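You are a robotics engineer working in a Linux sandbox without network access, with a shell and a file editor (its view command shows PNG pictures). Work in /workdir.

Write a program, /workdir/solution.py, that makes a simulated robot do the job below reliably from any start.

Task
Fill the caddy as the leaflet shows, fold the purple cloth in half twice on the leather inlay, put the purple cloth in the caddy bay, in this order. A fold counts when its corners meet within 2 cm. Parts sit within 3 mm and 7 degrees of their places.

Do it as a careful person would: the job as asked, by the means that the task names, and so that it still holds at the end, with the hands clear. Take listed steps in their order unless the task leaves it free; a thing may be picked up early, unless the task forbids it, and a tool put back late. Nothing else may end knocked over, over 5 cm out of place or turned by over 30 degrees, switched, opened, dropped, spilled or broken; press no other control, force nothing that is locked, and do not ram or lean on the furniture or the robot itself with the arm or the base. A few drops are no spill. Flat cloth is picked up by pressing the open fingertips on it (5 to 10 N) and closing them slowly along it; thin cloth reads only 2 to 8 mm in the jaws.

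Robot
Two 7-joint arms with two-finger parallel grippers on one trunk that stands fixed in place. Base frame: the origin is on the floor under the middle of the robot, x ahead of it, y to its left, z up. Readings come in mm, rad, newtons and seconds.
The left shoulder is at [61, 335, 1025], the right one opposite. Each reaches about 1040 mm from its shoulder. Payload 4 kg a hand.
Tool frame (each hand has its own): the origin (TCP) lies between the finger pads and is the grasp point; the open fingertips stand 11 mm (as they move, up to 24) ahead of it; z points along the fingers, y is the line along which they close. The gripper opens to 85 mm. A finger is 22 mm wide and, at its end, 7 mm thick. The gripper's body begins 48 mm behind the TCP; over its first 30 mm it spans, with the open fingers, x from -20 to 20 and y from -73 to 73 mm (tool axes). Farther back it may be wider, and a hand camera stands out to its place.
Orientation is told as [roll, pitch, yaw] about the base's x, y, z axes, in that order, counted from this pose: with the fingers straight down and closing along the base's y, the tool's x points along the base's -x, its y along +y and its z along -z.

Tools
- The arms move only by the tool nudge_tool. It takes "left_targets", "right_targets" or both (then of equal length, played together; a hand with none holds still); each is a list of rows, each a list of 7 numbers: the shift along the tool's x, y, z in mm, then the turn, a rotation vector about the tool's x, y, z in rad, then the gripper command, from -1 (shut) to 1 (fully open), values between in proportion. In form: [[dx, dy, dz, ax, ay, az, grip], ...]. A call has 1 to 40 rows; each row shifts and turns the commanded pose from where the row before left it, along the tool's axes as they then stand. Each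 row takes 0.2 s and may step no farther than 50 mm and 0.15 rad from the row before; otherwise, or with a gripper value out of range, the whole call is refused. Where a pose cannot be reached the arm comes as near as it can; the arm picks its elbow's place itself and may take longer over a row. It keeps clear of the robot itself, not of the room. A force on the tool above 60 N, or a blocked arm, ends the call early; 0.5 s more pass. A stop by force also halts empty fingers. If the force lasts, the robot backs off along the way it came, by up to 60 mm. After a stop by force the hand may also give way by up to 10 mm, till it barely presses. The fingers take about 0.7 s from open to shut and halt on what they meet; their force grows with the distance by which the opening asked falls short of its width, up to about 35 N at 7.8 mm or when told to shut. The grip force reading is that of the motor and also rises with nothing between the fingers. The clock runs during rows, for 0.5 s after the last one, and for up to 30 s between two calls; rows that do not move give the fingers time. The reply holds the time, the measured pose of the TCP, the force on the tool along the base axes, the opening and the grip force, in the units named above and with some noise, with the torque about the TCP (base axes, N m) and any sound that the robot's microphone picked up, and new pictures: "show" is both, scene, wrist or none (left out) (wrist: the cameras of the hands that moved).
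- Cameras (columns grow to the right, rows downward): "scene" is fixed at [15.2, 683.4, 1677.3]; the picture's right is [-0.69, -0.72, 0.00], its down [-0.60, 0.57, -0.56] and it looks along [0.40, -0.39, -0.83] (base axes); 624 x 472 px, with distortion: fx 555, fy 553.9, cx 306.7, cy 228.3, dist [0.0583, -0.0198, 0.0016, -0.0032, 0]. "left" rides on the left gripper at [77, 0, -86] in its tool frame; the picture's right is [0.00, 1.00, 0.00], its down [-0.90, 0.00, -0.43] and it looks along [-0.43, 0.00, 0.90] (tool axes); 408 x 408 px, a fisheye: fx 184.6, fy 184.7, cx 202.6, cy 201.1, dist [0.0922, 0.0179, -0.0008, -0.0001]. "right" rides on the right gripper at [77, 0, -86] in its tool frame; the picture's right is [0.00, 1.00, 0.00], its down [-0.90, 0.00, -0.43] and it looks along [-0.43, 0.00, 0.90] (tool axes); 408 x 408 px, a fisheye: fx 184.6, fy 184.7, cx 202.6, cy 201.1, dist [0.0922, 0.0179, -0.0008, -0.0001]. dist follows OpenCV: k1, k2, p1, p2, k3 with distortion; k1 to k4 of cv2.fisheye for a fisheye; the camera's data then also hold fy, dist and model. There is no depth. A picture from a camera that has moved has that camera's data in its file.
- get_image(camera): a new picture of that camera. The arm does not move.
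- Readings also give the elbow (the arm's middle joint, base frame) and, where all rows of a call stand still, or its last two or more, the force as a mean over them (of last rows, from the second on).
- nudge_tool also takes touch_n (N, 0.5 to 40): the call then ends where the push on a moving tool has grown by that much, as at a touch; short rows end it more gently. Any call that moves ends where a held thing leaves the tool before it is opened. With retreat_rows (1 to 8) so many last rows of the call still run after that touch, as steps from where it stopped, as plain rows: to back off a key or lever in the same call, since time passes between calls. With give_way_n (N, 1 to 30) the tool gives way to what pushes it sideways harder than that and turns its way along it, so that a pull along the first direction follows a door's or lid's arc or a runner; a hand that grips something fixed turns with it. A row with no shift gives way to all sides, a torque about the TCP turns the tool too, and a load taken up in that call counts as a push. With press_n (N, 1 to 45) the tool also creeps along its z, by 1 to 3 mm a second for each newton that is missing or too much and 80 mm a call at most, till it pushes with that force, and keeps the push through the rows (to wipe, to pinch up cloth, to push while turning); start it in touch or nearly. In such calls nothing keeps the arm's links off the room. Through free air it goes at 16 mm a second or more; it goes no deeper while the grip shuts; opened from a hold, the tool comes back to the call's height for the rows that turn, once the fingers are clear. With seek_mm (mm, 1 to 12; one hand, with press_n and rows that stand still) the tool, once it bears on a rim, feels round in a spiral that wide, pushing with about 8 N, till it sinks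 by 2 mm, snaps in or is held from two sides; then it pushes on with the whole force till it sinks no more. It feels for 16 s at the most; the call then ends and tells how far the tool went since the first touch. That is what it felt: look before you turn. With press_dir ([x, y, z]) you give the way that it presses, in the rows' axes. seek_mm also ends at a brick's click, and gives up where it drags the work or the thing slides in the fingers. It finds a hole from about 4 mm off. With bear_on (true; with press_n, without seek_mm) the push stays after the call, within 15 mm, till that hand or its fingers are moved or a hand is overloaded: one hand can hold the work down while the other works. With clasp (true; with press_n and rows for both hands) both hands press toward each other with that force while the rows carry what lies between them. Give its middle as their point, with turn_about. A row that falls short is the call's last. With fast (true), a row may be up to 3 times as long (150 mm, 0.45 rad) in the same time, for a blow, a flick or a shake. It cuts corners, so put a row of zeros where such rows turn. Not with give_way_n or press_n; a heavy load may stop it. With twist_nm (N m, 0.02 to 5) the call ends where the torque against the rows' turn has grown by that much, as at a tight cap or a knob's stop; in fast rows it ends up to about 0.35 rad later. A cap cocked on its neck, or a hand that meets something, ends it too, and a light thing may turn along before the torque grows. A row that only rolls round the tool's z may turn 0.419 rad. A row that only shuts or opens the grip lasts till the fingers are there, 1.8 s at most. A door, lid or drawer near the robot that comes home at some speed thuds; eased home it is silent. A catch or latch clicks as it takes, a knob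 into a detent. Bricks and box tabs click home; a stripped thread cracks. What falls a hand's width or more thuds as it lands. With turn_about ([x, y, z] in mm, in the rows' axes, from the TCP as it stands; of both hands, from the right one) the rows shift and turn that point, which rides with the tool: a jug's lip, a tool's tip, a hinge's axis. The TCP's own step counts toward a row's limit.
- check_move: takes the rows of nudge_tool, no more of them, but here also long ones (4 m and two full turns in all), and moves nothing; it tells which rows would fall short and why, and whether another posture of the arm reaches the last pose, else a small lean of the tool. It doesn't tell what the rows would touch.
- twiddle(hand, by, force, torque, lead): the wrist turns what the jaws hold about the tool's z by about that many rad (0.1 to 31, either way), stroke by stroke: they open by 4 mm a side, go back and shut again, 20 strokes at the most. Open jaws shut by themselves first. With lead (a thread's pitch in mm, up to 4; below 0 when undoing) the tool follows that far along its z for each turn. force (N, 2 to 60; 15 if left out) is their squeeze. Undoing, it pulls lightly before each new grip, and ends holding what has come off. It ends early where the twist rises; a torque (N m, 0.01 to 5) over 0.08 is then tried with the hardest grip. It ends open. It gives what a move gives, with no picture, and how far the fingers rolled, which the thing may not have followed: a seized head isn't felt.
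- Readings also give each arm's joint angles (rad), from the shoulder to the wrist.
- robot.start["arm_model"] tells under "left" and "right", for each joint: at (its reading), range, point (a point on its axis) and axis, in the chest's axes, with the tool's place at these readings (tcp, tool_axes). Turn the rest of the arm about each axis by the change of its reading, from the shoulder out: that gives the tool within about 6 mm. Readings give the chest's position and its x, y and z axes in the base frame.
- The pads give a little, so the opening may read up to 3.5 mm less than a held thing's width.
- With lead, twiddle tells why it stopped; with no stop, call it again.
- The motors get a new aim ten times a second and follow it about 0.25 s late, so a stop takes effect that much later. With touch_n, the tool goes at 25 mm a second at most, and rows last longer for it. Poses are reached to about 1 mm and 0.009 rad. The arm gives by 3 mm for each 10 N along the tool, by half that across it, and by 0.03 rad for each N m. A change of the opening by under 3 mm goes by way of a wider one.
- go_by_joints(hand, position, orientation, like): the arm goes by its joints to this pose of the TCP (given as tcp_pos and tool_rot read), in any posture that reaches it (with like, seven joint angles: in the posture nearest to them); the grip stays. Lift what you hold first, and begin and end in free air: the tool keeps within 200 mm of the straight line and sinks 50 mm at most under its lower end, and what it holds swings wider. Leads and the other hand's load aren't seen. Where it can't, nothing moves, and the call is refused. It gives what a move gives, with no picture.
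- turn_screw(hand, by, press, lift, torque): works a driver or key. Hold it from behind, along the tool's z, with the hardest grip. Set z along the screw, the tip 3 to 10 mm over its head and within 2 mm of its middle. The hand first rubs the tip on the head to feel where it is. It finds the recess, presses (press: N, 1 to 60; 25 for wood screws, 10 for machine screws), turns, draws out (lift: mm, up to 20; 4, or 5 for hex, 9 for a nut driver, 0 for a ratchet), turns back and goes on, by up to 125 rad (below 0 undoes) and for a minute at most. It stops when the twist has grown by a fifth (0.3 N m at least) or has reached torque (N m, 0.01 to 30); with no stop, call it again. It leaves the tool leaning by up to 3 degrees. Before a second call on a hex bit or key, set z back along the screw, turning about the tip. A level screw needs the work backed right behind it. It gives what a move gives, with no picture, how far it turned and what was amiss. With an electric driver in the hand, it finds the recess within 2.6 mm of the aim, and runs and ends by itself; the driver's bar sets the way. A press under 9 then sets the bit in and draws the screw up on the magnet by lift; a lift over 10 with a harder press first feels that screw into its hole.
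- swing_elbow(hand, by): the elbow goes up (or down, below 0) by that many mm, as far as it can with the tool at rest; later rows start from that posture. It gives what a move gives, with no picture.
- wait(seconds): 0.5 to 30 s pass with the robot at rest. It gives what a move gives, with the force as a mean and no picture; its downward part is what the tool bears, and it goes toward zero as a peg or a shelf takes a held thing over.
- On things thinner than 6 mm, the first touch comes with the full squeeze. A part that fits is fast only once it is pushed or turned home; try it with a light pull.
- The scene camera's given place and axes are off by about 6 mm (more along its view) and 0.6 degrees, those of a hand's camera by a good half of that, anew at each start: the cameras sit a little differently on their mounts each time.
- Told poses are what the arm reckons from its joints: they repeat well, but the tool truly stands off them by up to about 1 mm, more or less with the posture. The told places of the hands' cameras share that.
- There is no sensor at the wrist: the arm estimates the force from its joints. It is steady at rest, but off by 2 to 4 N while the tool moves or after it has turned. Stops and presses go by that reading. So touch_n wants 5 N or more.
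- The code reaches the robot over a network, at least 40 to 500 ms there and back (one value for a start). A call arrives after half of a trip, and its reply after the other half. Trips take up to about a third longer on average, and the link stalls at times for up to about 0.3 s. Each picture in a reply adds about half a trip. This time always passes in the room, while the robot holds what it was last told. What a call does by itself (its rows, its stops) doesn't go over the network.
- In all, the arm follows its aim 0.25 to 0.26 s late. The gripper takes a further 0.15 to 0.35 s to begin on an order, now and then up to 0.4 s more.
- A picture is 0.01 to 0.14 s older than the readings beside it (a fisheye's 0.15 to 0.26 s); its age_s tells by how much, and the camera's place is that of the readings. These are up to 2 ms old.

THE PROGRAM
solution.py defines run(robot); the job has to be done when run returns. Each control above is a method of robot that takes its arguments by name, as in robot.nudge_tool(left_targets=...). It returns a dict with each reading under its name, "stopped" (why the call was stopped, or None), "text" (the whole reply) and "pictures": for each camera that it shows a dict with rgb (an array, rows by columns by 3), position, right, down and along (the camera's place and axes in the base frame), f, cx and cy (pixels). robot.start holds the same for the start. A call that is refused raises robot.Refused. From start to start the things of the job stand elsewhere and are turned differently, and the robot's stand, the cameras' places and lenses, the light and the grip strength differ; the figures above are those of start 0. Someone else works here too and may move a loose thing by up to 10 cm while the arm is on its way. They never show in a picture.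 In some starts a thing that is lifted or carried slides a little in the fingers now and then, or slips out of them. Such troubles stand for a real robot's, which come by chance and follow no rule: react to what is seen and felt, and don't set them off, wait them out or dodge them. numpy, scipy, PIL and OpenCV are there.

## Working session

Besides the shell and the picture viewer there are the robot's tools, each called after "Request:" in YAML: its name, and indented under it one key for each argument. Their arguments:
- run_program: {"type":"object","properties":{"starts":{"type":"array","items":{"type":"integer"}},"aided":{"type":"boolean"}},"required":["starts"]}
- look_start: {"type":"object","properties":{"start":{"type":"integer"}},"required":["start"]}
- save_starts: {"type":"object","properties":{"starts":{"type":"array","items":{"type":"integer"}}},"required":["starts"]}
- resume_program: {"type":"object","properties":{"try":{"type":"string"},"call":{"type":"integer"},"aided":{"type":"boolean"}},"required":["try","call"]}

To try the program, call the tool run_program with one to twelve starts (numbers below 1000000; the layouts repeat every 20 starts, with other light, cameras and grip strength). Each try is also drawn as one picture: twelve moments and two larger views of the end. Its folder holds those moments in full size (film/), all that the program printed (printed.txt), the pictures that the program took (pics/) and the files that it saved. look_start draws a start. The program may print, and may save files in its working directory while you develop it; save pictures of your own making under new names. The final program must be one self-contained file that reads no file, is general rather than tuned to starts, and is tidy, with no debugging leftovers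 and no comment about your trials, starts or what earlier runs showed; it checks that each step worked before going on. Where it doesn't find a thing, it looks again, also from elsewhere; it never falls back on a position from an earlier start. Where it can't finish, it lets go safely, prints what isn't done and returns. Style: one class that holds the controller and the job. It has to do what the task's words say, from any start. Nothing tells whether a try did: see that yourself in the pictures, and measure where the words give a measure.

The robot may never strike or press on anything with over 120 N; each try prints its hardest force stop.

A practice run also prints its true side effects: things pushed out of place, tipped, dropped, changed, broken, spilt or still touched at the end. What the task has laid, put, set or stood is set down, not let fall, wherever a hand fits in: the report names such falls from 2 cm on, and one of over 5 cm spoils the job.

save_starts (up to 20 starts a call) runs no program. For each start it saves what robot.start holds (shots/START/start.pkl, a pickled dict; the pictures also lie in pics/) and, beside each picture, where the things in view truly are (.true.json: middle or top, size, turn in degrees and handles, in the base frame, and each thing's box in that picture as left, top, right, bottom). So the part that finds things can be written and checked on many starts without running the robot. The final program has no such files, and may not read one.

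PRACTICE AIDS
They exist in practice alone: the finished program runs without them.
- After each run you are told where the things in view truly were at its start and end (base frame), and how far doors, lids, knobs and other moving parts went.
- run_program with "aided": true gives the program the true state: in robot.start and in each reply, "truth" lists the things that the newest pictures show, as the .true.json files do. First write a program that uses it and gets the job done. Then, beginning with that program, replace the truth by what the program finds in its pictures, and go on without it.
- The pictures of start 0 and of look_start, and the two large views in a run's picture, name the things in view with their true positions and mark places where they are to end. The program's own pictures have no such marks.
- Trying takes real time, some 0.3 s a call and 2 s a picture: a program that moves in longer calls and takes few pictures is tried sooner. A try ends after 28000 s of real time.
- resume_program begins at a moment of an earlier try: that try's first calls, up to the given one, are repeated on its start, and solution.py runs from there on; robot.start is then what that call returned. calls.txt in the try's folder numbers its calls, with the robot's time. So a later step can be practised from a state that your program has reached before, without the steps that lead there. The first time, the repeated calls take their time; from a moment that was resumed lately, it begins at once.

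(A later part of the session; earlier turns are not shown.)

```bash
cd /workdir; ls; ls src dev; wc -l src/*; cat mk.sh
```

```text
dev
mk.sh
pics
runs
shots
solution.py
src
src_040
start0
v
dev:
all.py
base.py
base2.py
cam.py
cl.py
cn.sh
dg.sh
e1.py
e10.py
e11.py
e12.py
e13.py
e14.py
e15.py
e16.py
e17.py
e18.py
e19.py
e2.py
e20.py
e21.py
e22.py
e23.py
e3.py
e4.py
e5.py
e6.py
e7.py
e8.py
e9.py
ed.py
h1.py
hs.py
lastpics.py
lib.py
m0.py
m1.py
m10.py
m11.py
m12.py
m13.py
m14.py
m15.py
m16.py
m17.py
m18.py
m19.py
m2.py
m20.py
m21.py
m22.py
m23.py
m24.py
m25.py
m26.py
m27.py
m3.py
m4.py
m5.py
m6.py
m7.py
m8.py
m9.py
nn.sh
p1.py
pick.py
shape.py
sheet.py
show.py
slides.py
strips.py
t1.py
t10.py
t11.py
t12.py
t13.py
t14.py
t15.py
t16.py
t17.py
t18.py
t19.py
t2.py
t20.py
t21.py
t22.py
t23.py
t24.py
t25.py
t26.py
t27.py
t28.py
t29.py
t3.py
t30.py
t31.py
t32.py
t33.py
t34.py
t4.py
t5.py
t6.py
t7.py
t8.py
t9.py
wrap.py

src:
a_head.py
b_geom.py
c_view.py
c_wparts.py
c_xcloth.py
d_ctl.py
e_parts.py
f_cloth.py
   94 src/a_head.py
  111 src/b_geom.py
  229 src/c_view.py
  111 src/c_wparts.py
   64 src/c_xcloth.py
  145 src/d_ctl.py
  286 src/e_parts.py
  266 src/f_cloth.py
 1306 total
#!/bin/bash
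# mk.sh [devmain [run call]...]
cd /workdir; if [ -n "$1" ]; then cat src/[a-z]_*.py dev/wrap.py dev/$1.py > solution.py; else cat src/[a-z]_*.py > solution.py; fi
if [ -n "$2" ]; then shift; python - "$@" >> solution.py <<'P'
import sys,pickle,base64,os
a=sys.argv[1:]; S=[]
for r,n in zip(a[::2],a[1::2]):
    S.append((base64.b64encode(pickle.load(open('runs/'+r+'/snap.pkl','rb'))[int(n)]),int(n)))
print('\nSTATE=%r'%S)
P
fi
python -c "import ast;ast.parse(open('solution.py').read())"; python -m pyflakes solution.py 2>/dev/null | head
```

```bash
cd /workdir; cat src/a_head.py; cat src/f_cloth.py
```

```text
"""Fills the silver care caddy, folds the cloth twice and puts it in the caddy's bay.

Lengths are in mm and angles in degrees. A pose is [x, y, z, heading, tilt, roll]: the TCP, the way
that the hand camera stands out, how far the camera is raised, and the roll about the heading.
"""
from collections import namedtuple
from functools import cached_property
from itertools import product
from types import SimpleNamespace

import cv2
import numpy as np
from scipy.optimize import least_squares, minimize
from scipy.spatial.transform import Rotation

HANDS = ('left', 'right')
UP = np.array([0.0, 0.0, 1.0])
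CORNERS = np.array([(-1.0, -1, 0), (1, -1, 0), (1, 1, 0), (-1, 1, 0)])

# Robot
UPPER_ARM, FOREARM, HAND_LENGTH, FULL_OPENING = 421.0, 314.0, 309.5, 85.0
EASY_JOINTS = [-0.3, 0.5, -0.6, 1.6, 0.3, 1.15, -0.5]
HOME = {'left': np.array([430.0, 330, 1060, 0, 10, 0]), 'right': np.array([400.0, -520, 1060, 0, 10, 0])}
FINGERS_DOWN = np.diag([1.0, -1.0, -1.0])
CAMERA_PLACE = np.array([77.0, 0.0, -87.0])
CAMERA_TURN = Rotation.from_euler('xyz', [-25.47, 0, 90], degrees=True).as_matrix()

# Things of the job
TABLE_Z, CLEAR_Z = 740.0, 870.0  # with its TCP at CLEAR_Z a hand passes over every part
WORK_MIDDLE, WORK_HALF = np.array([520.0, 150.0, TABLE_Z]), np.array([340.0, 560.0])
INLAY_SIDE, CLOTH_SIDE = 370.0, 250.0
SIDE_ROOM = 480.0  # the left wrist goes no farther than this to the left of the inlay's middle
LEAFLET_WIDTH, LEAFLET_HEIGHT, LEAFLET_LEAN = 420.0, 265.0, 135.0
CADDY_SIZE, CADDY_HEIGHT, HOLE_DEPTH = np.array([312.0, 194.0]), 27.5, 23.0
BAY_MIDDLE, BAY_SIZE = np.array([-56.5, 0.0]), np.array([182.0, 187.0])

# Each colour ranges from a pale tone to a deep one: redness, blueness and lightness, as in View.tone_of.
# Glossy black takes its hue from what it mirrors.
COLOURS = {
    'white': ((0.0, 0.0, 0.5), (0.1, -0.12, -0.3)), 'black': ((0.05, -0.08, -0.7), (0.1, -0.16, -1.7)),
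    'green': ((-0.17, -0.32, -0.4), (-0.45, -0.58, -1.3)), 'blue': ((-0.12, 0.24, -0.4), (-0.3, 0.48, -1.2)),
    'ochre': ((0.25, -0.58, -0.35), (0.3, -1.15, -0.95)), 'yellow': ((0.1, -0.44, 0.25), (0.24, -0.68, -0.55)),
    'brown': ((0.24, -0.3, -0.3), (0.3, -0.45, -1.3)), 'orange': ((0.45, -0.38, -0.4), (0.68, -0.95, -1.0)),
    'red': ((0.56, -0.14, -0.7), (1.05, -0.45, -1.35)), 'glossy': ((0.2, -0.1, -1.25), (0.2, -0.1, -1.7)),
    'brass': ((0.42, -0.4, -0.4), (0.25, -0.9, -0.6))}
TONE_SPREADS = np.array([(0.2, 0.3, 0.2) if name == 'glossy' else (0.08, 0.1, 0.25) for name in COLOURS], np.float32)
ROOM_HUE = np.array([0.2, -0.25])  # redness and blueness of the whole workplace, without a colour cast
CLOTH_GLOW = (0.05, 0.38, 0.0)  # what the cloth adds to the tone of a side that is lit from it

# A part is a stack of cylinders (from, to, radius, colour); its hole is (x, y, radius) on the caddy.
# The parts are listed as the leaflet has them: first the three large ones, then the four small ones.
Part = namedtuple('Part', 'name width height grip_at hole bands')
PARTS = (
    Part('silver dip jar', 48, 50, 46, (123.8, 59.5, 24.2), ((0, 37, 23.7, 'white'), (37, 48.5, 23.7, 'blue'))),
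    Part('rinse bottle', 32, 74, 52, (125.8, -61.5, 16.3),
         ((0, 58, 15.7, 'green'), (58, 60, 13.7, 'green'), (60, 74, 8.75, 'black'))),
    Part('polish bottle', 38, 80, 58, (125.8, -3.0, 19.3),
         ((0, 64, 18.5, 'blue'), (64, 66.5, 14.8, 'blue'), (66.5, 79, 11.75, 'white'))),
    Part('rouge stick', 27, 58, 50, (66.1, 65.4, 13.85), ((0, 41, 13, 'red'), (41, 57, 13.1, 'yellow'))),
    Part('wax stick', 19, 60, 50, (66.1, -26.8, 9.9), ((0, 46, 9.2, 'orange'), (46, 59, 9.1, 'black'))),
    Part('swab tube', 23, 64, 52, (66.1, 17.8, 11.85), ((0, 51, 11.1, 'ochre'), (51, 63, 11.1, 'white'))),
    Part('dusting brush', 19, 72, 60, (66.1, -68.5, 7.8),
         ((0, 38, 6.75, 'glossy'), (38, 51, 7.6, 'brass'), (51, 58, 7.6, 'brown'), (58, 69.5, 8.6, 'brown'))),
)
LABEL_DEPTH = 22.0  # a label may cover so much of the upper end of a part's body

# In a fold both hands pinch the cloth on its middle line, lift it until it hangs double and lay it down along
# a path of (ahead, up, roll). The roll lets the layers leave the fingers with little bend, so that they end level.
# start: where both arms lay it easily, and what is ahead; the left hand is on the left of that way.
# cameras: 1 for outward. shift and skew: of the pinched line from the middle line.
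# leeway: how far the pinch may be seen to sit off its line. size: of the folded cloth, along the way and across it.
Fold = namedtuple('Fold', 'start cameras shift skew leeway size pinches path')
# A hand's pinch: whether the cloth is open on its side, and how far in from the edge the fingers come down.
Pinch = namedtuple('Pinch', 'open_side inset opening lean')
FOLDS = (
    Fold((340, 200, 0), -1, -3.5, 0.6, 6.5, (CLOTH_SIDE / 2, CLOTH_SIDE),
         {'left': Pinch(True, 9, 44, 10), 'right': Pinch(True, 9, 44, 10)},
         ((0, 125, 0), (0, 122, 0), (10, 115, 0), (60, 92, 0), (100, 65, 0), (135, 32, 0), (160, 12, 0), (170, 5, 0))),
    Fold((445, 290, -95), 1, 1, -1.3, None, (CLOTH_SIDE / 2, CLOTH_SIDE / 2),
         {'left': Pinch(False, 12, 44, 10), 'right': Pinch(True, -4.5, 44, 0)},
         ((0, 135, 15), (0, 122, 15), (20, 108, 20), (70, 90, 35), (115, 63, 50), (145, 32, 50), (170, 13, 50),
          (185, 5, 50))),
)
LEAST_LEAN = 10
CARRY_GRIPS = ((10, 7), (10, 0), (10, -7), (10, 3), (10, -3), (10, 10))  # ahead and aside from the cloth's middle
Grip = namedtuple('Grip', 'across camera lean')  # a hand's place on the middle line, and how it stands there
Sighting = namedtuple('Sighting', 'foot axis score contrast')
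Outline = namedtuple('Outline', 'corners border area')  # the cloth from above; its corners go anticlockwise
# How the left hand holds a part when that is upright: its tilt, and its TCP from the part's foot.
Hold = namedtuple('Hold', 'part tilt ahead up')


class Trouble(Exception):
    """A step did not work out."""

    # ------------------------------------------------------------ folding the cloth

    def look_at_cloth(self, near=None, z=TABLE_Z + 3):
        """Measures the cloth from straight above; without a guess of its place, from high over the inlay first."""
        for _ in range(4):
            middle, height = (self.inlay[:3], 1000) if near is None else (near[:3], 900)
            self.cloth = find_cloth(self.look(camera_over(middle, height, [0, 0, 0])), middle, z)
            near = self.cloth and self.cloth.corners.mean(0)
            if self.cloth and height == 900 and norm((near - middle)[:2]) < 25:
                return self.cloth
        raise Trouble('the cloth is not in sight')

    def grip_poses(self, hand, grip, spots, opening=0.0):
        """A hand's poses while the middle of the pinched line is at the spots [x, y, z, way, roll]."""
        spots = np.atleast_2d(spots)
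        points = spots[:, :3] + grip.across * toward(spots[:, 3] + 90)
        outward = grip.camera * np.sign(grip.across)
        headings = spots[:, 3] + 90 * outward
        headings += self.facing(hand, points[0], headings[0]) - headings[0]
        tilts, rolls = np.full(len(spots), -grip.lean * grip.camera), spots[:, 4] * outward
        return tips_at(points, np.c_[headings, tilts, rolls], opening)

    def grip_paths(self, grips, spots):
        return {hand: self.grip_poses(hand, grip, spots) for hand, grip in grips.items()}

    def lay_spots(self, fold, half, change=(0, 0, 0)):
        """The spots of a fold's path, as near to its start as they can be with all of the cloth on the inlay."""
        path = np.array(fold.path, float)
        start = np.insert(np.add(fold.start, change), 2, TABLE_Z + 1).astype(float)
        covered = placed(start, list(product(path[-1, 0] * np.array([0.2, 1.1]), (-half - 20, half + 20), [0])))
        covered = (covered - self.inlay[:3]) @ yawed(self.inlay[3])
        over = np.clip(covered, 5 - INLAY_SIDE / 2, INLAY_SIDE / 2 - 5) - covered
        start[:2] += (yawed(self.inlay[3]) @ (over.max(0) + over.min(0)))[:2]
        return np.c_[placed(start, path[:, [0, 0, 1]] * [1, 0, 1]), np.full(len(path), start[3]), path[:, 2]]

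    def lift_spots(self, pick, lay):
        """The spots from the pinch straight up and over to the start of the path."""
        return np.vstack([pick + [0, 0, 12, 0, 0], np.linspace(np.r_[pick[:2], lay[0, 2], pick[3:]], lay[0], 4)])

    def pinched_line(self, fold, points):
        """The spot halfway between the hands' points, and how far from it they are."""
        line = (points['left'] - points['right'])[:2]
        way = fold.start[2] + wrap(azimuth(line) - 90 - fold.start[2])
        return np.r_[(points['left'] + points['right'])[:2] / 2, TABLE_Z + 4, way, 0], norm(line) / 2

    def plan_pinch(self, fold):
        """The spot where the cloth is pinched, and each hand's grip, leaning outward no more than its reach asks."""
        pick, half = self.pinched_line(fold, pinch_points(self.cloth, fold))
        spots, grips = self.lift_spots(pick, self.lay_spots(fold, half)), {}
        for hand, side in zip(HANDS, (1, -1)):
            for lean in range(LEAST_LEAN, 36, 5):
                grips[hand] = Grip(side * half, fold.cameras, lean)
                if norm(wrist_of(self.grip_poses(hand, grips[hand], spots)) - self.shoulder[hand]).max() < 690:
                    break
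        return pick, grips

    def plan_lay(self, fold, pick, grips):
        """A path for the fold that both arms can follow from where they are."""
        obstacles = self.obstacles(None)
        changes = np.array(list(product((0, -30, 30, 60), (0, -30, 30, -60), (0, -8, 8, -16))))
        for change in changes[norm(changes * [1, 1, 3]).argsort(kind='stable')]:
            lay = self.lay_spots(fold, abs(grips['left'].across), change)
            paths = self.grip_paths(grips, np.vstack([pick, self.lift_spots(pick, lay)[1:], lay[1:]]))
            if min(hand_clearance(path, 24, obstacles).min() for path in paths.values()) > 5 and self.in_reach(paths):
                return lay
        raise Trouble('the arms cannot lay the cloth down together')

    def rub(self, openings, force):
        """Presses the fingertips on the cloth and slides them slowly to these openings."""
        for _ in range(3):
            counts = {hand: max(1, int(abs(self.opening[hand] - last) / 3.7)) for hand, last in openings.items()}
            rows = np.arange(-5, max(counts.values()) + 1)
            paths = {hand: [np.r_[self.aim[hand], np.interp(row, (0, counts[hand]), (self.opening[hand], last))]
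                            for row in rows] for hand, last in openings.items()}
            if self.move(paths, rest=3, press_n=force):
                return
            self.opening.update({hand: self.width(hand) for hand in openings})

    def leave(self, goals, step=20):
        """Takes open hands off the cloth, also where a call ends early because the cloth has left the fingers."""
        return any(self.move({hand: [goal] for hand, goal in goals.items()}, step=step) for _ in range(3))

    def lift_hands(self, hands, by):
        self.leave({hand: raised(self.aim[hand], by) for hand in hands})

    def withdraw(self):
        """Takes both hands up and apart, and the right one out of the way."""
        apart = 60 * unit((self.aim['left'] - self.aim['right'])[:3] * [1, 1, 0])
        self.move({hand: [np.r_[self.aim[hand][:2] + side * apart[:2], CLEAR_Z + 30, self.aim[hand][3:5], 0]]
                   for hand, side in zip(HANDS, (1, -1))})
        pose = self.aim['right']
        self.go('right', np.r_[min(pose[0], 400), self.inlay[1] - 330, pose[2] + 40, pose[3:]])
        self.ease_arm('right', HOME['right'])

    def hover(self, fold, pick, grips):
        """Brings the hands to a little above their pinches; the right one comes in low, under the left arm."""
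        near = self.grip_paths(grips, pick + [0, 0, 45, 0, 0])
        left, right = (np.r_[near[hand][0], fold.pinches[hand].opening] for hand in HANDS)
        apart = np.r_[25 * toward(pick[3] + 90), 0, 0, 0, 0]
        self.travel('left', np.r_[(left + apart)[:2], CLEAR_Z, left[3:]])
        self.travel('right', np.r_[min(right[0], 400), self.inlay[1] - 330, CLEAR_Z, right[3:]])
        self.lift_elbow('right')
        self.go('right', np.r_[(right[:2] + self.aim['right'][:2]) / 2, right[2:]], right - apart)
        if not self.move(near):
            raise Trouble('the hands do not get to the cloth')

    def has_cloth(self, hands, least=0.7, most=8.0):
        return all(least <= self.width(hand) < most for hand in hands)

    def fingertips(self):
        return {hand: self.pose(hand)[:3] + tip_length(0) * tool_axes(self.pose(hand))[:, 2] for hand in HANDS}

    def sits_evenly(self, fold):
        """Whether each hand sees its pinch on the line where it was meant to be."""
        self.move({hand: [self.aim[hand]] for hand in HANDS}, show='wrist')
        pick, half = self.pinched_line(fold, self.fingertips())
        views = View(self.reply, self.mount, self.cast), View(self.reply, np.zeros(7), self.cast, 'right')
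        return all(abs(side_middle(view, pick, across) + fold.shift + 1.5) < fold.leeway
                   for view, across in zip(views, (half, -half)))

    def pinch(self, fold, pick, grips, strict):
        """Pinches the cloth with both hands; tells whether it sits well in both, and else lets go of it."""
        goals = {}
        for hand, pinch in fold.pinches.items():
            grip = grips[hand]._replace(lean=grips[hand].lean - LEAST_LEAN + pinch.lean)
            goals[hand] = self.grip_poses(hand, grip, pick, pinch.opening)[0]
        self.move({hand: [goal] for hand, goal in goals.items()}, step=15, rest=1)
        self.settle(goals)
        self.rub(dict.fromkeys(HANDS, 0), 9)
        if self.has_cloth(HANDS) and (not strict or not fold.leeway or self.sits_evenly(fold)):
            return True
        self.rub({hand: pinch.opening + 10 for hand, pinch in fold.pinches.items()}, 4)
        self.lift_hands(HANDS, 50)
        return False

    def lay(self, fold, grips, lay):
        """Lifts the pinched cloth, lays it down double and lets go."""
        pick, half = self.pinched_line(fold, self.fingertips())
        grips = {hand: grip._replace(across=np.sign(grip.across) * (half - 0.5)) for hand, grip in grips.items()}
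        for spots, rest in ((self.lift_spots(pick, lay), 2), (lay[1:], 0)):
            if not self.move(self.grip_paths(grips, spots), step=15, rest=rest) or not self.has_cloth(HANDS, 0.3):
                raise Trouble('the cloth was not laid down')
        self.set_jaws(HANDS, 24)
        slant = np.sin(np.radians(lay[-1, 4])) * toward(lay[-1, 3])
        for ahead, up in ((32, 25), (52, 70)):
            spot = lay[-1] + [*(ahead * slant + up * UP), 0, -up * lay[-1, 4] / 250]
            self.leave({hand: poses[0] for hand, poses in self.grip_paths(grips, spot).items()}, step=12)

    def check_size(self, size, way):
        if abs(cloth_size(self.cloth, cloth_axis(self.cloth, way)) - size).max() > 30:
            raise Trouble('the cloth does not lie folded in half')

    def fold_cloth(self, fold):
        for attempt in range(6):
            pick, grips = self.plan_pinch(fold)
            self.hover(fold, pick, grips)
            lay = self.plan_lay(fold, pick, grips)
            if not has_moved(self.cloth, self.look()) and self.pinch(fold, pick, grips, attempt < 3):
                break
            self.withdraw()
            self.look_at_cloth(pick)
        else:
            raise Trouble('the fingers do not get hold of the cloth')
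        self.lay(fold, grips, lay)
        self.withdraw()
        self.look_at_cloth(0.75 * lay[-1] + 0.25 * lay[0])
        self.check_size(fold.size, lay[-1, 3])

    # ------------------------------------------------------------ the cloth into the bay

    def lies_in_bay(self):
        border = (self.cloth.border - self.caddy[:3]) @ yawed(self.caddy[3])
        return (abs(border[:, :2] - BAY_MIDDLE) < BAY_SIZE / 2).all()

    def pinch_middle(self, ahead, aside, opening=80, force=9):
        """Pinches the folded cloth near its middle; tells whether the jaws have shut on all of its layers."""
        way = cloth_axis(self.cloth, FOLDS[-1].start[2])
        point = placed(np.r_[self.cloth.corners.mean(0)[:2], TABLE_Z + 8, way], [ahead, aside, 0])
        goal = tips_at(point, [way, 0, 0], opening)
        self.travel('left', np.r_[raised(goal, 60), opening])
        if has_moved(self.cloth, self.look()):
            return False
        self.go('left', goal, step=15, rest=1)
        self.settle({'left': goal})
        self.rub({'left': 0}, force)
        for roll in (35, -35, 35):
            if self.width('left') > 7:
                self.tip_ridge(np.r_[point[:2], TABLE_Z + 4], way, roll)
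        if self.has_cloth(['left'], most=7):
            return True
        self.spread_out()
        return False

    def tip_ridge(self, point, way, roll):
        """Tips over a flat top of the gathered ridge, which holds the jaws apart, and shuts them again."""
        self.move({'left': [np.r_[tips_at(point, [way, 0, 0], 16), 16]]}, step=5, rest=3)
        self.move({'left': [tips_at(point, [way, 0, roll], 16)]}, step=8, rest=1)
        self.set_jaws(['left'], 0, rest=5)
        self.move({'left': [tips_at(point, [way, 0, 0])]}, step=8)

    def spread_out(self):
        """Lets go of the cloth so that the opening fingers smooth the pinch out of it."""
        self.rub({'left': 80}, 5)
        self.lift_hands(['left'], 100)

    def carry_cloth(self, ahead, aside):
        heading = self.aim['left'][3]
        heading += wrap(self.caddy[3] - heading, 90)
        bay = placed(self.caddy, [*BAY_MIDDLE, -HOLE_DEPTH])
        goal = tips_at(placed(np.r_[bay, heading], [ahead, aside, 11]), [heading, 0, 0])
        self.lift_hands(['left'], 130)
        self.go('left', np.r_[goal[:2], self.aim['left'][2], goal[3:]], step=20, rest=2)
        self.go('left', goal, step=12)
        self.spread_out()

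    def smooth_cloth(self, opening=54):
        """Draws what is left of the pinch out of the folded cloth."""
        for _ in range(2):
            way = cloth_axis(self.cloth, FOLDS[-1].start[2])
            if cloth_size(self.cloth, way)[1] > CLOTH_SIDE / 2 - 8:
                break
            goal = tips_at(np.r_[self.cloth.corners.mean(0)[:2], TABLE_Z + 14], [way, 0, 0], opening)
            self.travel('left', np.r_[raised(goal, 60), opening])
            self.go('left', goal, step=15)
            self.spread_out()
            self.look_at_cloth(goal, TABLE_Z + 6)

    def stow_cloth(self):
        self.find_holes(self.look(camera_over(placed(self.caddy, [20, 0, 0]), CLEAR_Z + 30, [0, 15, 0])))
        for ahead, aside in CARRY_GRIPS:
            if self.pinch_middle(ahead, aside):
                self.carry_cloth(ahead, aside)
            self.look_at_cloth(self.aim['left'], TABLE_Z + 6)
            self.smooth_cloth()
            if self.lies_in_bay():
                return self.check_size(FOLDS[-1].size, 0)
        raise Trouble('the cloth is not in the bay')

    # ------------------------------------------------------------ the whole job

    def let_go(self):
        """Sets down what the hands still hold and takes them up."""
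        holding = [hand for hand in HANDS if self.opening[hand] == 0]
        if holding:
            self.move({hand: [raised(self.aim[hand], TABLE_Z + 25 - self.aim[hand][2])] for hand in holding},
                      step=10, touch_n=6)
            self.set_jaws(holding, min(FULL_OPENING, 25 + max(map(self.width, holding))))
        self.move({hand: [raised(self.aim[hand], max(0, CLEAR_Z + 30 - self.aim[hand][2]))] for hand in HANDS}, step=25)

    def work(self):
        steps = [('find the inlay and the caddy', self.survey), ('fill the caddy', self.fill_caddy),
                 ('find the cloth', self.look_at_cloth), ('fold the cloth once', lambda: self.fold_cloth(FOLDS[0])),
                 ('fold it again', lambda: self.fold_cloth(FOLDS[1])), ('put it in the bay', self.stow_cloth)]
        try:
            while steps:
                steps[0][1]()
                del steps[0]
            print('The caddy is filled and the folded cloth lies in its bay.')
        except (Trouble, self.robot.Refused) as trouble:
            print(f"Stopped: {trouble}. Not done: {'; '.join(name for name, _ in steps)}.")
        self.let_go()


def run(robot):
    CaddyJob(robot).work()
```

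```bash
cd /workdir; cat src/b_geom.py src/c_view.py
```

```text
# ---------------------------------------------------------------- geometry

def norm(v):
    return np.linalg.norm(v, axis=-1)


def unit(v):
    return v / (norm(v)[..., None] + 1e-12)


def wrap(angle, period=360):
    return (angle + period / 2) % period - period / 2


def toward(angle):
    """The level unit vector with this azimuth."""
    a = np.radians(angle)
    return np.stack([np.cos(a), np.sin(a), 0 * a], -1)


def azimuth(v):
    return np.degrees(np.arctan2(v[..., 1], v[..., 0]))


def yawed(angle):
    return Rotation.from_euler('z', angle, degrees=True).as_matrix()


def placed(spot, points):
    """Points given on a thing, in the base frame; spot is the thing's [x, y, z, yaw]."""
    return spot[:3] + np.asarray(points, float) @ yawed(spot[3]).T


def raised(pose, by):
    return pose + np.array([0, 0, by, 0, 0, 0])


def tool_axes(pose):
    angles = np.asarray(pose, float)[..., [3, 5, 4]] * [1, 1, -1]
    axes = Rotation.from_euler('ZXY', angles.reshape(-1, 3), degrees=True).as_matrix() @ FINGERS_DOWN
    return axes.reshape(*angles.shape, 3)


def wrist_of(pose):
    return pose[..., :3] - HAND_LENGTH * tool_axes(pose)[..., 2]


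def poses_at(point, headings, tilts):
    return np.array([[*point, heading, tilt, 0] for heading in headings for tilt in tilts], float)


def camera_over(point, z, angles):
    """The pose with its TCP at the height z and its camera straight above the point."""
    return np.r_[(point - tool_axes([0, 0, 0, *angles]) @ CAMERA_PLACE)[:2], z, angles]


def tip_length(opening):
    """How far the fingertips stand ahead of the TCP."""
    return max(11.0, np.sqrt(57.15 ** 2 - (opening / 2 - 5) ** 2) - 32.8)


def tips_at(point, angles, opening=0.0):
    """The pose with the middle of the fingertips over the point and their lowest edge level with it."""
    pose = np.concatenate(np.broadcast_arrays(point, angles), -1, dtype=float)
    axes = tool_axes(pose)
    pose[..., :3] -= axes[..., 2] * tip_length(opening)
    pose[..., 2] += abs(axes[..., 2, :2]) @ [10, opening / 2 + 6]
    return pose


def arm_strain(shoulder, poses):
    """For each pose, 0 where the arm stands easily, rising to 1 near a joint's end or a straight wrist."""
    poses = np.atleast_2d(poses)
    axes = tool_axes(poses)
    fingers, camera = axes[:, :, 2], axes[:, :, 0]
    reach = wrist_of(poses) - shoulder
    span, out = norm(reach), unit(reach)
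    sideways = unit(np.cross(UP, out))
    bend = np.clip((FOREARM ** 2 + span ** 2 - UPPER_ARM ** 2) / (2 * FOREARM * span), -1, 1)[:, None]
    forearm = out * bend - np.cross(out, sideways) * np.sqrt(1 - bend ** 2)
    pitch = np.degrees(np.arccos(np.clip((forearm * fingers).sum(1), -1, 1)))
    hinge = unit(np.cross(forearm, fingers) + 0.3 * sideways)
    twist = np.degrees(np.arctan2((camera * hinge).sum(1), (camera * np.cross(fingers, hinge)).sum(1)))
    return np.max([0 * span, (span - 650) / 60, (350 - span) / 70, (abs(twist) - 100) / 38,
                   (pitch - 92) / 18, (35 - pitch) / 25], 0)


def hand_clearance(poses, opening, points):
    """For each pose, the least distance between the hand with its camera and the points."""
    poses = np.atleast_2d(poses)
    tip, half = tip_length(opening), opening / 2
    boxes = np.array([  # from and to along the tool's x, half the size along its y, from and to along its z
        (-11, 11, half + 7.5, tip - 18, tip), (-14, 14, half + 14, tip - 38, tip - 18),
        (-20, 20, half + 31, tip - 60, tip - 38), (-38, 38, 73, -140, tip - 60),
        (0, 100, 45, -140, -70), (-65, 65, 65, -330, -110)])
    local = np.einsum('npi,nij->npj', points - poses[:, None, :3], tool_axes(poses))
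    x, y, z = (local[..., i, None] for i in range(3))
    gaps = (np.maximum(boxes[:, 0] - x, x - boxes[:, 1]), abs(y) - boxes[:, 2],
            np.maximum(boxes[:, 3] - z, z - boxes[:, 4]))
    return np.sqrt(sum(np.maximum(gap, 0) ** 2 for gap in gaps).min(axis=(1, 2)))


def hull_points(part, foot, axis=UP):
    """Points spread over the surface of a part."""
    first = unit(np.cross(axis, [0.6, 0.8, 0.01]))
    ring = toward(np.arange(0, 360, 30.0))[:, :2] @ np.array([first, np.cross(axis, first)])
    heights = np.linspace(0, part.height, 7)
    radii = [max(r for low, high, r, _ in part.bands if low - 6 <= h <= high + 6) for h in heights]
    return np.vstack([foot + h * axis + r * ring for h, r in zip(heights, radii)])


# ---------------------------------------------------------------- pictures

class View:
    """A picture of a hand's camera, corrected by its mount (a shift, a turn, a zoom) and its colour cast."""

    def __init__(self, reply, mount, cast, hand='left'):
        picture = reply['pictures'][hand]
        self.rgb = cv2.GaussianBlur(np.asarray(picture['rgb'], np.float32), (0, 0), 0.6)
        self.told_focal = np.array([picture['f'], picture['fy']])
        self.centre = np.array([picture['cx'], picture['cy']])
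        self.lens = np.r_[picture['dist'][3::-1], 1.0]
        self.told = np.array([picture['right'], picture['down'], picture['along']]).T
        self.tcp, self.tool = np.array(reply[hand + '_tcp_pos']), self.told @ CAMERA_TURN.T
        self.remount(mount)
        self.clear = self.clear_part(reply[hand + '_grip_width'])
        self.neutral = np.float32([*cast, np.log(np.percentile(self.rgb[self.clear > 0].mean(-1), 70) + 8)])
        self.tone = self.tone_of(self.rgb)

    def remount(self, mount):
        self.place = self.tcp + self.tool @ (CAMERA_PLACE + mount[:3])
        self.axes = self.told @ Rotation.from_rotvec(mount[3:6], degrees=True).as_matrix()
        self.focal = self.told_focal * (1 + mount[6])

    def project(self, points):
        q = (points - self.place) @ self.axes
        aside = norm(q[..., :2]) + 1e-9
        angle = np.arctan2(aside, q[..., 2])
        return q[..., :2] * (angle * np.polyval(self.lens, angle ** 2) / aside)[..., None] * self.focal + self.centre

    def on_level(self, pixels, z):
        """Where the pixels' rays meet the height z."""
        flat = (pixels - self.centre) / self.focal
        angles = np.linspace(0, 1.6, 800)
        angle = np.interp(norm(flat), angles * np.polyval(self.lens, angles ** 2), angles)[..., None]
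        rays = np.concatenate([unit(flat) * np.sin(angle), np.cos(angle)], -1) @ self.axes.T
        return self.place + rays * ((z - self.place[2]) / np.minimum(rays[..., 2:], -1e-3))

    def clear_part(self, opening):
        """1 where the picture shows the room, 0 on the hand and outside the lens."""
        mask = np.zeros(self.rgb.shape[:2], np.uint8)
        cv2.circle(mask, tuple(map(int, self.centre)), int(1.18 * self.focal[0]), 1, -1)
        tip, half = tip_length(opening), opening / 2
        cuts = [(12, half - 1, half + 9, tip + 1), (12, half - 1, half + 14, tip - 36),
                (20, 0.8 * half - 3, half + 24, tip - 48), (21, 12, 68, -70)]
        mask[int(self.centre[1] + 0.6 * self.focal[1]):] = 0
        for side, pair in product((-1, 1), zip(cuts, cuts[1:])):
            corners = np.array([(x, side * y, z) for wide, *ys, z in pair for x in (-wide, wide) for y in ys])
            pixels = self.project(self.tcp + corners @ self.tool.T)
            cv2.fillConvexPoly(mask, cv2.convexHull(pixels.astype(np.int32)), 0)
        return mask.astype(np.float32)

    def tone_of(self, rgb):
        """Redness, blueness and lightness, as logarithms."""
        red, green, blue = np.moveaxis(np.log(rgb.astype(np.float32) + 8), -1, 0)
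        return np.dstack([red - green, blue - green, (red + green + blue) / 3]) - self.neutral

    @cached_property
    def ground(self):
        """The tone that the picture would have without the small things in it."""
        scale = min(1.0, 21 * max(self.place[2] - TABLE_Z - 60, 80) / (95 * self.focal[0]))
        small = cv2.resize(np.dstack([self.rgb, self.clear]), None, fx=scale, fy=scale, interpolation=cv2.INTER_AREA)
        neutral = np.indices(small.shape[:2]).sum(0)[..., None] % 2 * 255
        median = cv2.medianBlur(np.where(small[..., 3:] > 0.5, small[..., :3], neutral).astype(np.uint8), 21)
        return self.tone_of(cv2.resize(median, self.clear.shape[::-1]))

    @cached_property
    def colours(self):
        """For each of COLOURS, how surely a pixel shows a small thing of that colour."""
        pale, deep = np.array(list(COLOURS.values()), np.float32).transpose(1, 0, 2)
        span, match = (deep - pale) / TONE_SPREADS, 0.0
        glow = ramp(self.ground[..., 1:2], -0.05, 0.25) * np.float32(CLOTH_GLOW)
        for tone in (self.tone, self.tone - glow):
            off = (tone[:, :, None] - pale) / TONE_SPREADS
            along = np.clip((off * span).sum(-1) / (span * span).sum(-1), 0, 1)
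            match = np.maximum(match, np.exp(-0.25 * ((off - along[..., None] * span) ** 2).sum(-1)))
        return match * ramp(norm((self.tone - self.ground) / [0.1, 0.13, 0.3]), 0.5, 1.5)[..., None]

    @cached_property
    def dark(self):
        return ramp(self.ground[..., 2] - self.tone[..., 2], 0.1, 0.5)

    @cached_property
    def blueness(self):
        return self.tone[..., 1].copy()

    @cached_property
    def purple(self):
        return ramp(self.tone[..., 1], -0.05, 0.12) * ramp(self.tone[..., 0], -0.02, 0.05)

    @cached_property
    def white(self):
        return ramp(self.tone[..., 1], -0.25, -0.15) * ramp(self.tone[..., 2], -0.25, -0.05) * (1 - self.purple)

    @cached_property
    def leather(self):
        """High on the inlay and on the cloth, low on the wood of the table."""
        return np.maximum(self.purple, ramp(self.tone[..., 0] + self.tone[..., 1], -0.08, 0.04))


def ramp(value, low, high):
    return np.clip((value - low) / (high - low), 0, 1)


def sample(image, pixels):
    """The image's values at the pixels, 0 outside it."""
    flat = np.asarray(pixels, np.float32).reshape(-1, 2)
    padded = np.pad(flat, ((0, 512 - len(flat) % 512), (0, 0))).reshape(-1, 512, 2)
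    values = cv2.remap(image, padded, None, cv2.INTER_LINEAR).reshape(-1, *image.shape[2:])
    return values[:len(flat)].reshape(*pixels.shape[:-1], *image.shape[2:])


def level_grid(middle, half, step):
    xs, ys = (np.arange(-h, h + step / 2, step) for h in np.broadcast_to(half, 2))
    return middle + np.stack(np.meshgrid(xs, ys, [0.0], indexing='ij'), -1)[:, :, 0]


def seen_at(views, feature, points):
    """A feature of the pictures at the points, nearer cameras counting more; nan where none sees them."""
    total = weights = 0.0
    for view in views:
        pixels = view.project(points)
        weight = (sample(view.clear, pixels) > 0.99) / norm(points - view.place) ** 3
        total, weights = total + weight * sample(getattr(view, feature), pixels), weights + weight
    return total / np.where(weights > 0, weights, np.nan)


def frame_points(size, step=4.0):
    """Points along the sides of a rectangle."""
    corners = CORNERS * [*size, 0] / 2
    return np.vstack([np.linspace(a, b, int(norm(b - a) / step), endpoint=False)
                      for a, b in zip(corners, np.roll(corners, -1, 0))])


def best_placement(views, feature, marks, middle, half, yaws, step=3.0):
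    """The spot where a flat thing's marks, as (points, weight), agree best with a feature, and that score."""
    reach = int(max(norm(points).max() for points, _ in marks) / step) + 2
    grid = level_grid(middle, np.add(half, reach * step), step)
    image = np.nan_to_num(seen_at(views, feature, grid) - 0.5).astype(np.float32)
    best = None, -np.inf
    for yaw in yaws:
        kernel = np.zeros((2 * reach + 1,) * 2, np.float32)
        for points, weight in marks:
            cells = np.rint(points @ yawed(yaw).T / step).astype(int) + reach
            np.add.at(kernel, (cells[:, 0], cells[:, 1]), weight / len(points))
        scores = cv2.matchTemplate(image, kernel, cv2.TM_CCORR)
        i, j = np.unravel_index(scores.argmax(), scores.shape)
        if scores[i, j] > best[1]:
            best = np.r_[grid[i + reach, j + reach], yaw], scores[i, j]
    return best


# ---------------------------------------------------------------- the flat things

def find_inlay(views):
    marks = [(frame_points([INLAY_SIDE + 12 * side] * 2), -side) for side in (-1, 1)]
    return best_placement(views, 'leather', marks, WORK_MIDDLE, WORK_HALF, np.arange(-45, 45, 3.0))


def find_leaflet(views):
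    """The middle of the leaflet's lower edge; its x points away from the robot."""
    def line(start, end):
        return np.linspace((*start, 0), (*end, 0), 80)
    half = LEAFLET_WIDTH / 2
    marks = [(line((9, -half), (9, half)), 1), (line((-9, -half), (-9, half)), -0.6)]
    marks += [(line((5, side * (half + 15)), (15, side * (half + 40))), -0.2) for side in (-1, 1)]
    return best_placement(views, 'white', marks, WORK_MIDDLE + [250, 0, 0], WORK_HALF, np.arange(-40, 41, 2.0))


def leaflet_points(spot):
    return placed(spot, [(u * LEAFLET_LEAN, v * LEAFLET_WIDTH, u * LEAFLET_HEIGHT)
                         for u in np.linspace(0, 1, 12) for v in np.linspace(-0.5, 0.5, 17)])


def hole_rings(parts, offsets, count=36):
    """Points round the parts' holes, as [hole, way round, offset from the rim]."""
    holes = np.array([part.hole for part in parts])[:, None, None]
    return holes * [1, 1, 0] + toward(np.arange(count) * 360 / count)[:, None] * (holes[..., 2] + offsets)[..., None]


def find_caddy(views, free, middle, half, yaws):
    """The middle of the caddy's top, from its dark frame and the free holes; its x points to the holes."""
    marks = [(frame_points(CADDY_SIZE - 7), 0.5), (frame_points(CADDY_SIZE + 16), -0.25),
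             (frame_points(BAY_SIZE - 50) + [*BAY_MIDDLE, 0], -0.25)]
    if free:
        marks += [(hole_rings(free, np.array([gap])).reshape(-1, 3), weight * len(free) / len(PARTS))
                  for gap, weight in ((-4.5, 1), (4.5, -1))]
    spot, score = best_placement(views, 'dark', marks, np.r_[middle[:2], TABLE_Z + CADDY_HEIGHT], half, yaws)
    return spot, score / (0.5 + len(free) / len(PARTS))


def rim_pixels(view, caddy, free):
    """The pixels on the rims of the free holes, and the holes (x, y, radius) that they belong to."""
    grey = view.rgb[..., :2].mean(-1)
    shifts = level_grid(np.zeros(3), 6, 1.0).reshape(-1, 1, 1, 1, 3)
    sides = sample(grey, view.project(placed(caddy, hole_rings(free, np.array([-1.5, 1.5]), 18)) + shifts))
    shift = shifts[np.diff(np.log(sides + 8)).sum(axis=(1, 2, 3)).argmax()]
    pixels = view.project(placed(caddy, hole_rings(free, np.linspace(-4, 4, 41))) + shift).reshape(-1, 41, 2)
    profiles = sample(grey, pixels)
    slopes = np.gradient(cv2.GaussianBlur(profiles, (13, 1), 2.0), axis=1)
    peak = slopes.argmax(1)[:, None]
    inner, outer = (np.take_along_axis(profiles, np.clip(peak + d, 0, 40), 1)[:, 0] for d in (-10, 10))
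    good = (abs(peak[:, 0] - 20) < 15) & (outer > 1.3 * inner + 5) & (sample(view.clear, pixels).min(1) > 0.99)
    weights = np.maximum(slopes - 0.4 * slopes.max(1, keepdims=True), 1e-9) * (abs(np.arange(41) - peak) < 10)
    rims = np.einsum('nk,nkj->nj', weights / weights.sum(1, keepdims=True), pixels)
    return rims[good], np.repeat([part.hole for part in free], 36, axis=0)[good]


def fit_caddy(views, caddy, free, mount=None):
    """Fits the caddy, and with a mount also that, to the holes' rims. Tells the share of the rims that fit."""
    rims = [rim_pixels(view, caddy, free) for view in views]
    slack = np.array([30, 30, 2] if mount is None else [30, 30, 10, 4, 4, 6, 0.5, 0.5, 0.5, 0.008])

    def fitted(change):
        change = change * slack
        return caddy + np.insert(change[:3], 2, 0), None if mount is None else mount + change[3:]

    def misses(change):
        (spot, new_mount), errors = fitted(change), []
        for view, (pixels, holes) in zip(views, rims):
            if mount is not None:
                view.remount(new_mount)
            errors.append(norm(view.on_level(pixels, spot[2]) - placed(spot, holes * [1, 1, 0])) - holes[:, 2])
        return np.concatenate([*errors, 0.3 * change])

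    rough = least_squares(misses, 0 * slack, loss='soft_l1', f_scale=0.5).x
    change = least_squares(misses, rough, loss='cauchy', f_scale=0.4).x
    return *fitted(change), (abs(misses(change)[:-len(slack)]) < 0.8).sum() / (36 * len(free) * len(views))
```

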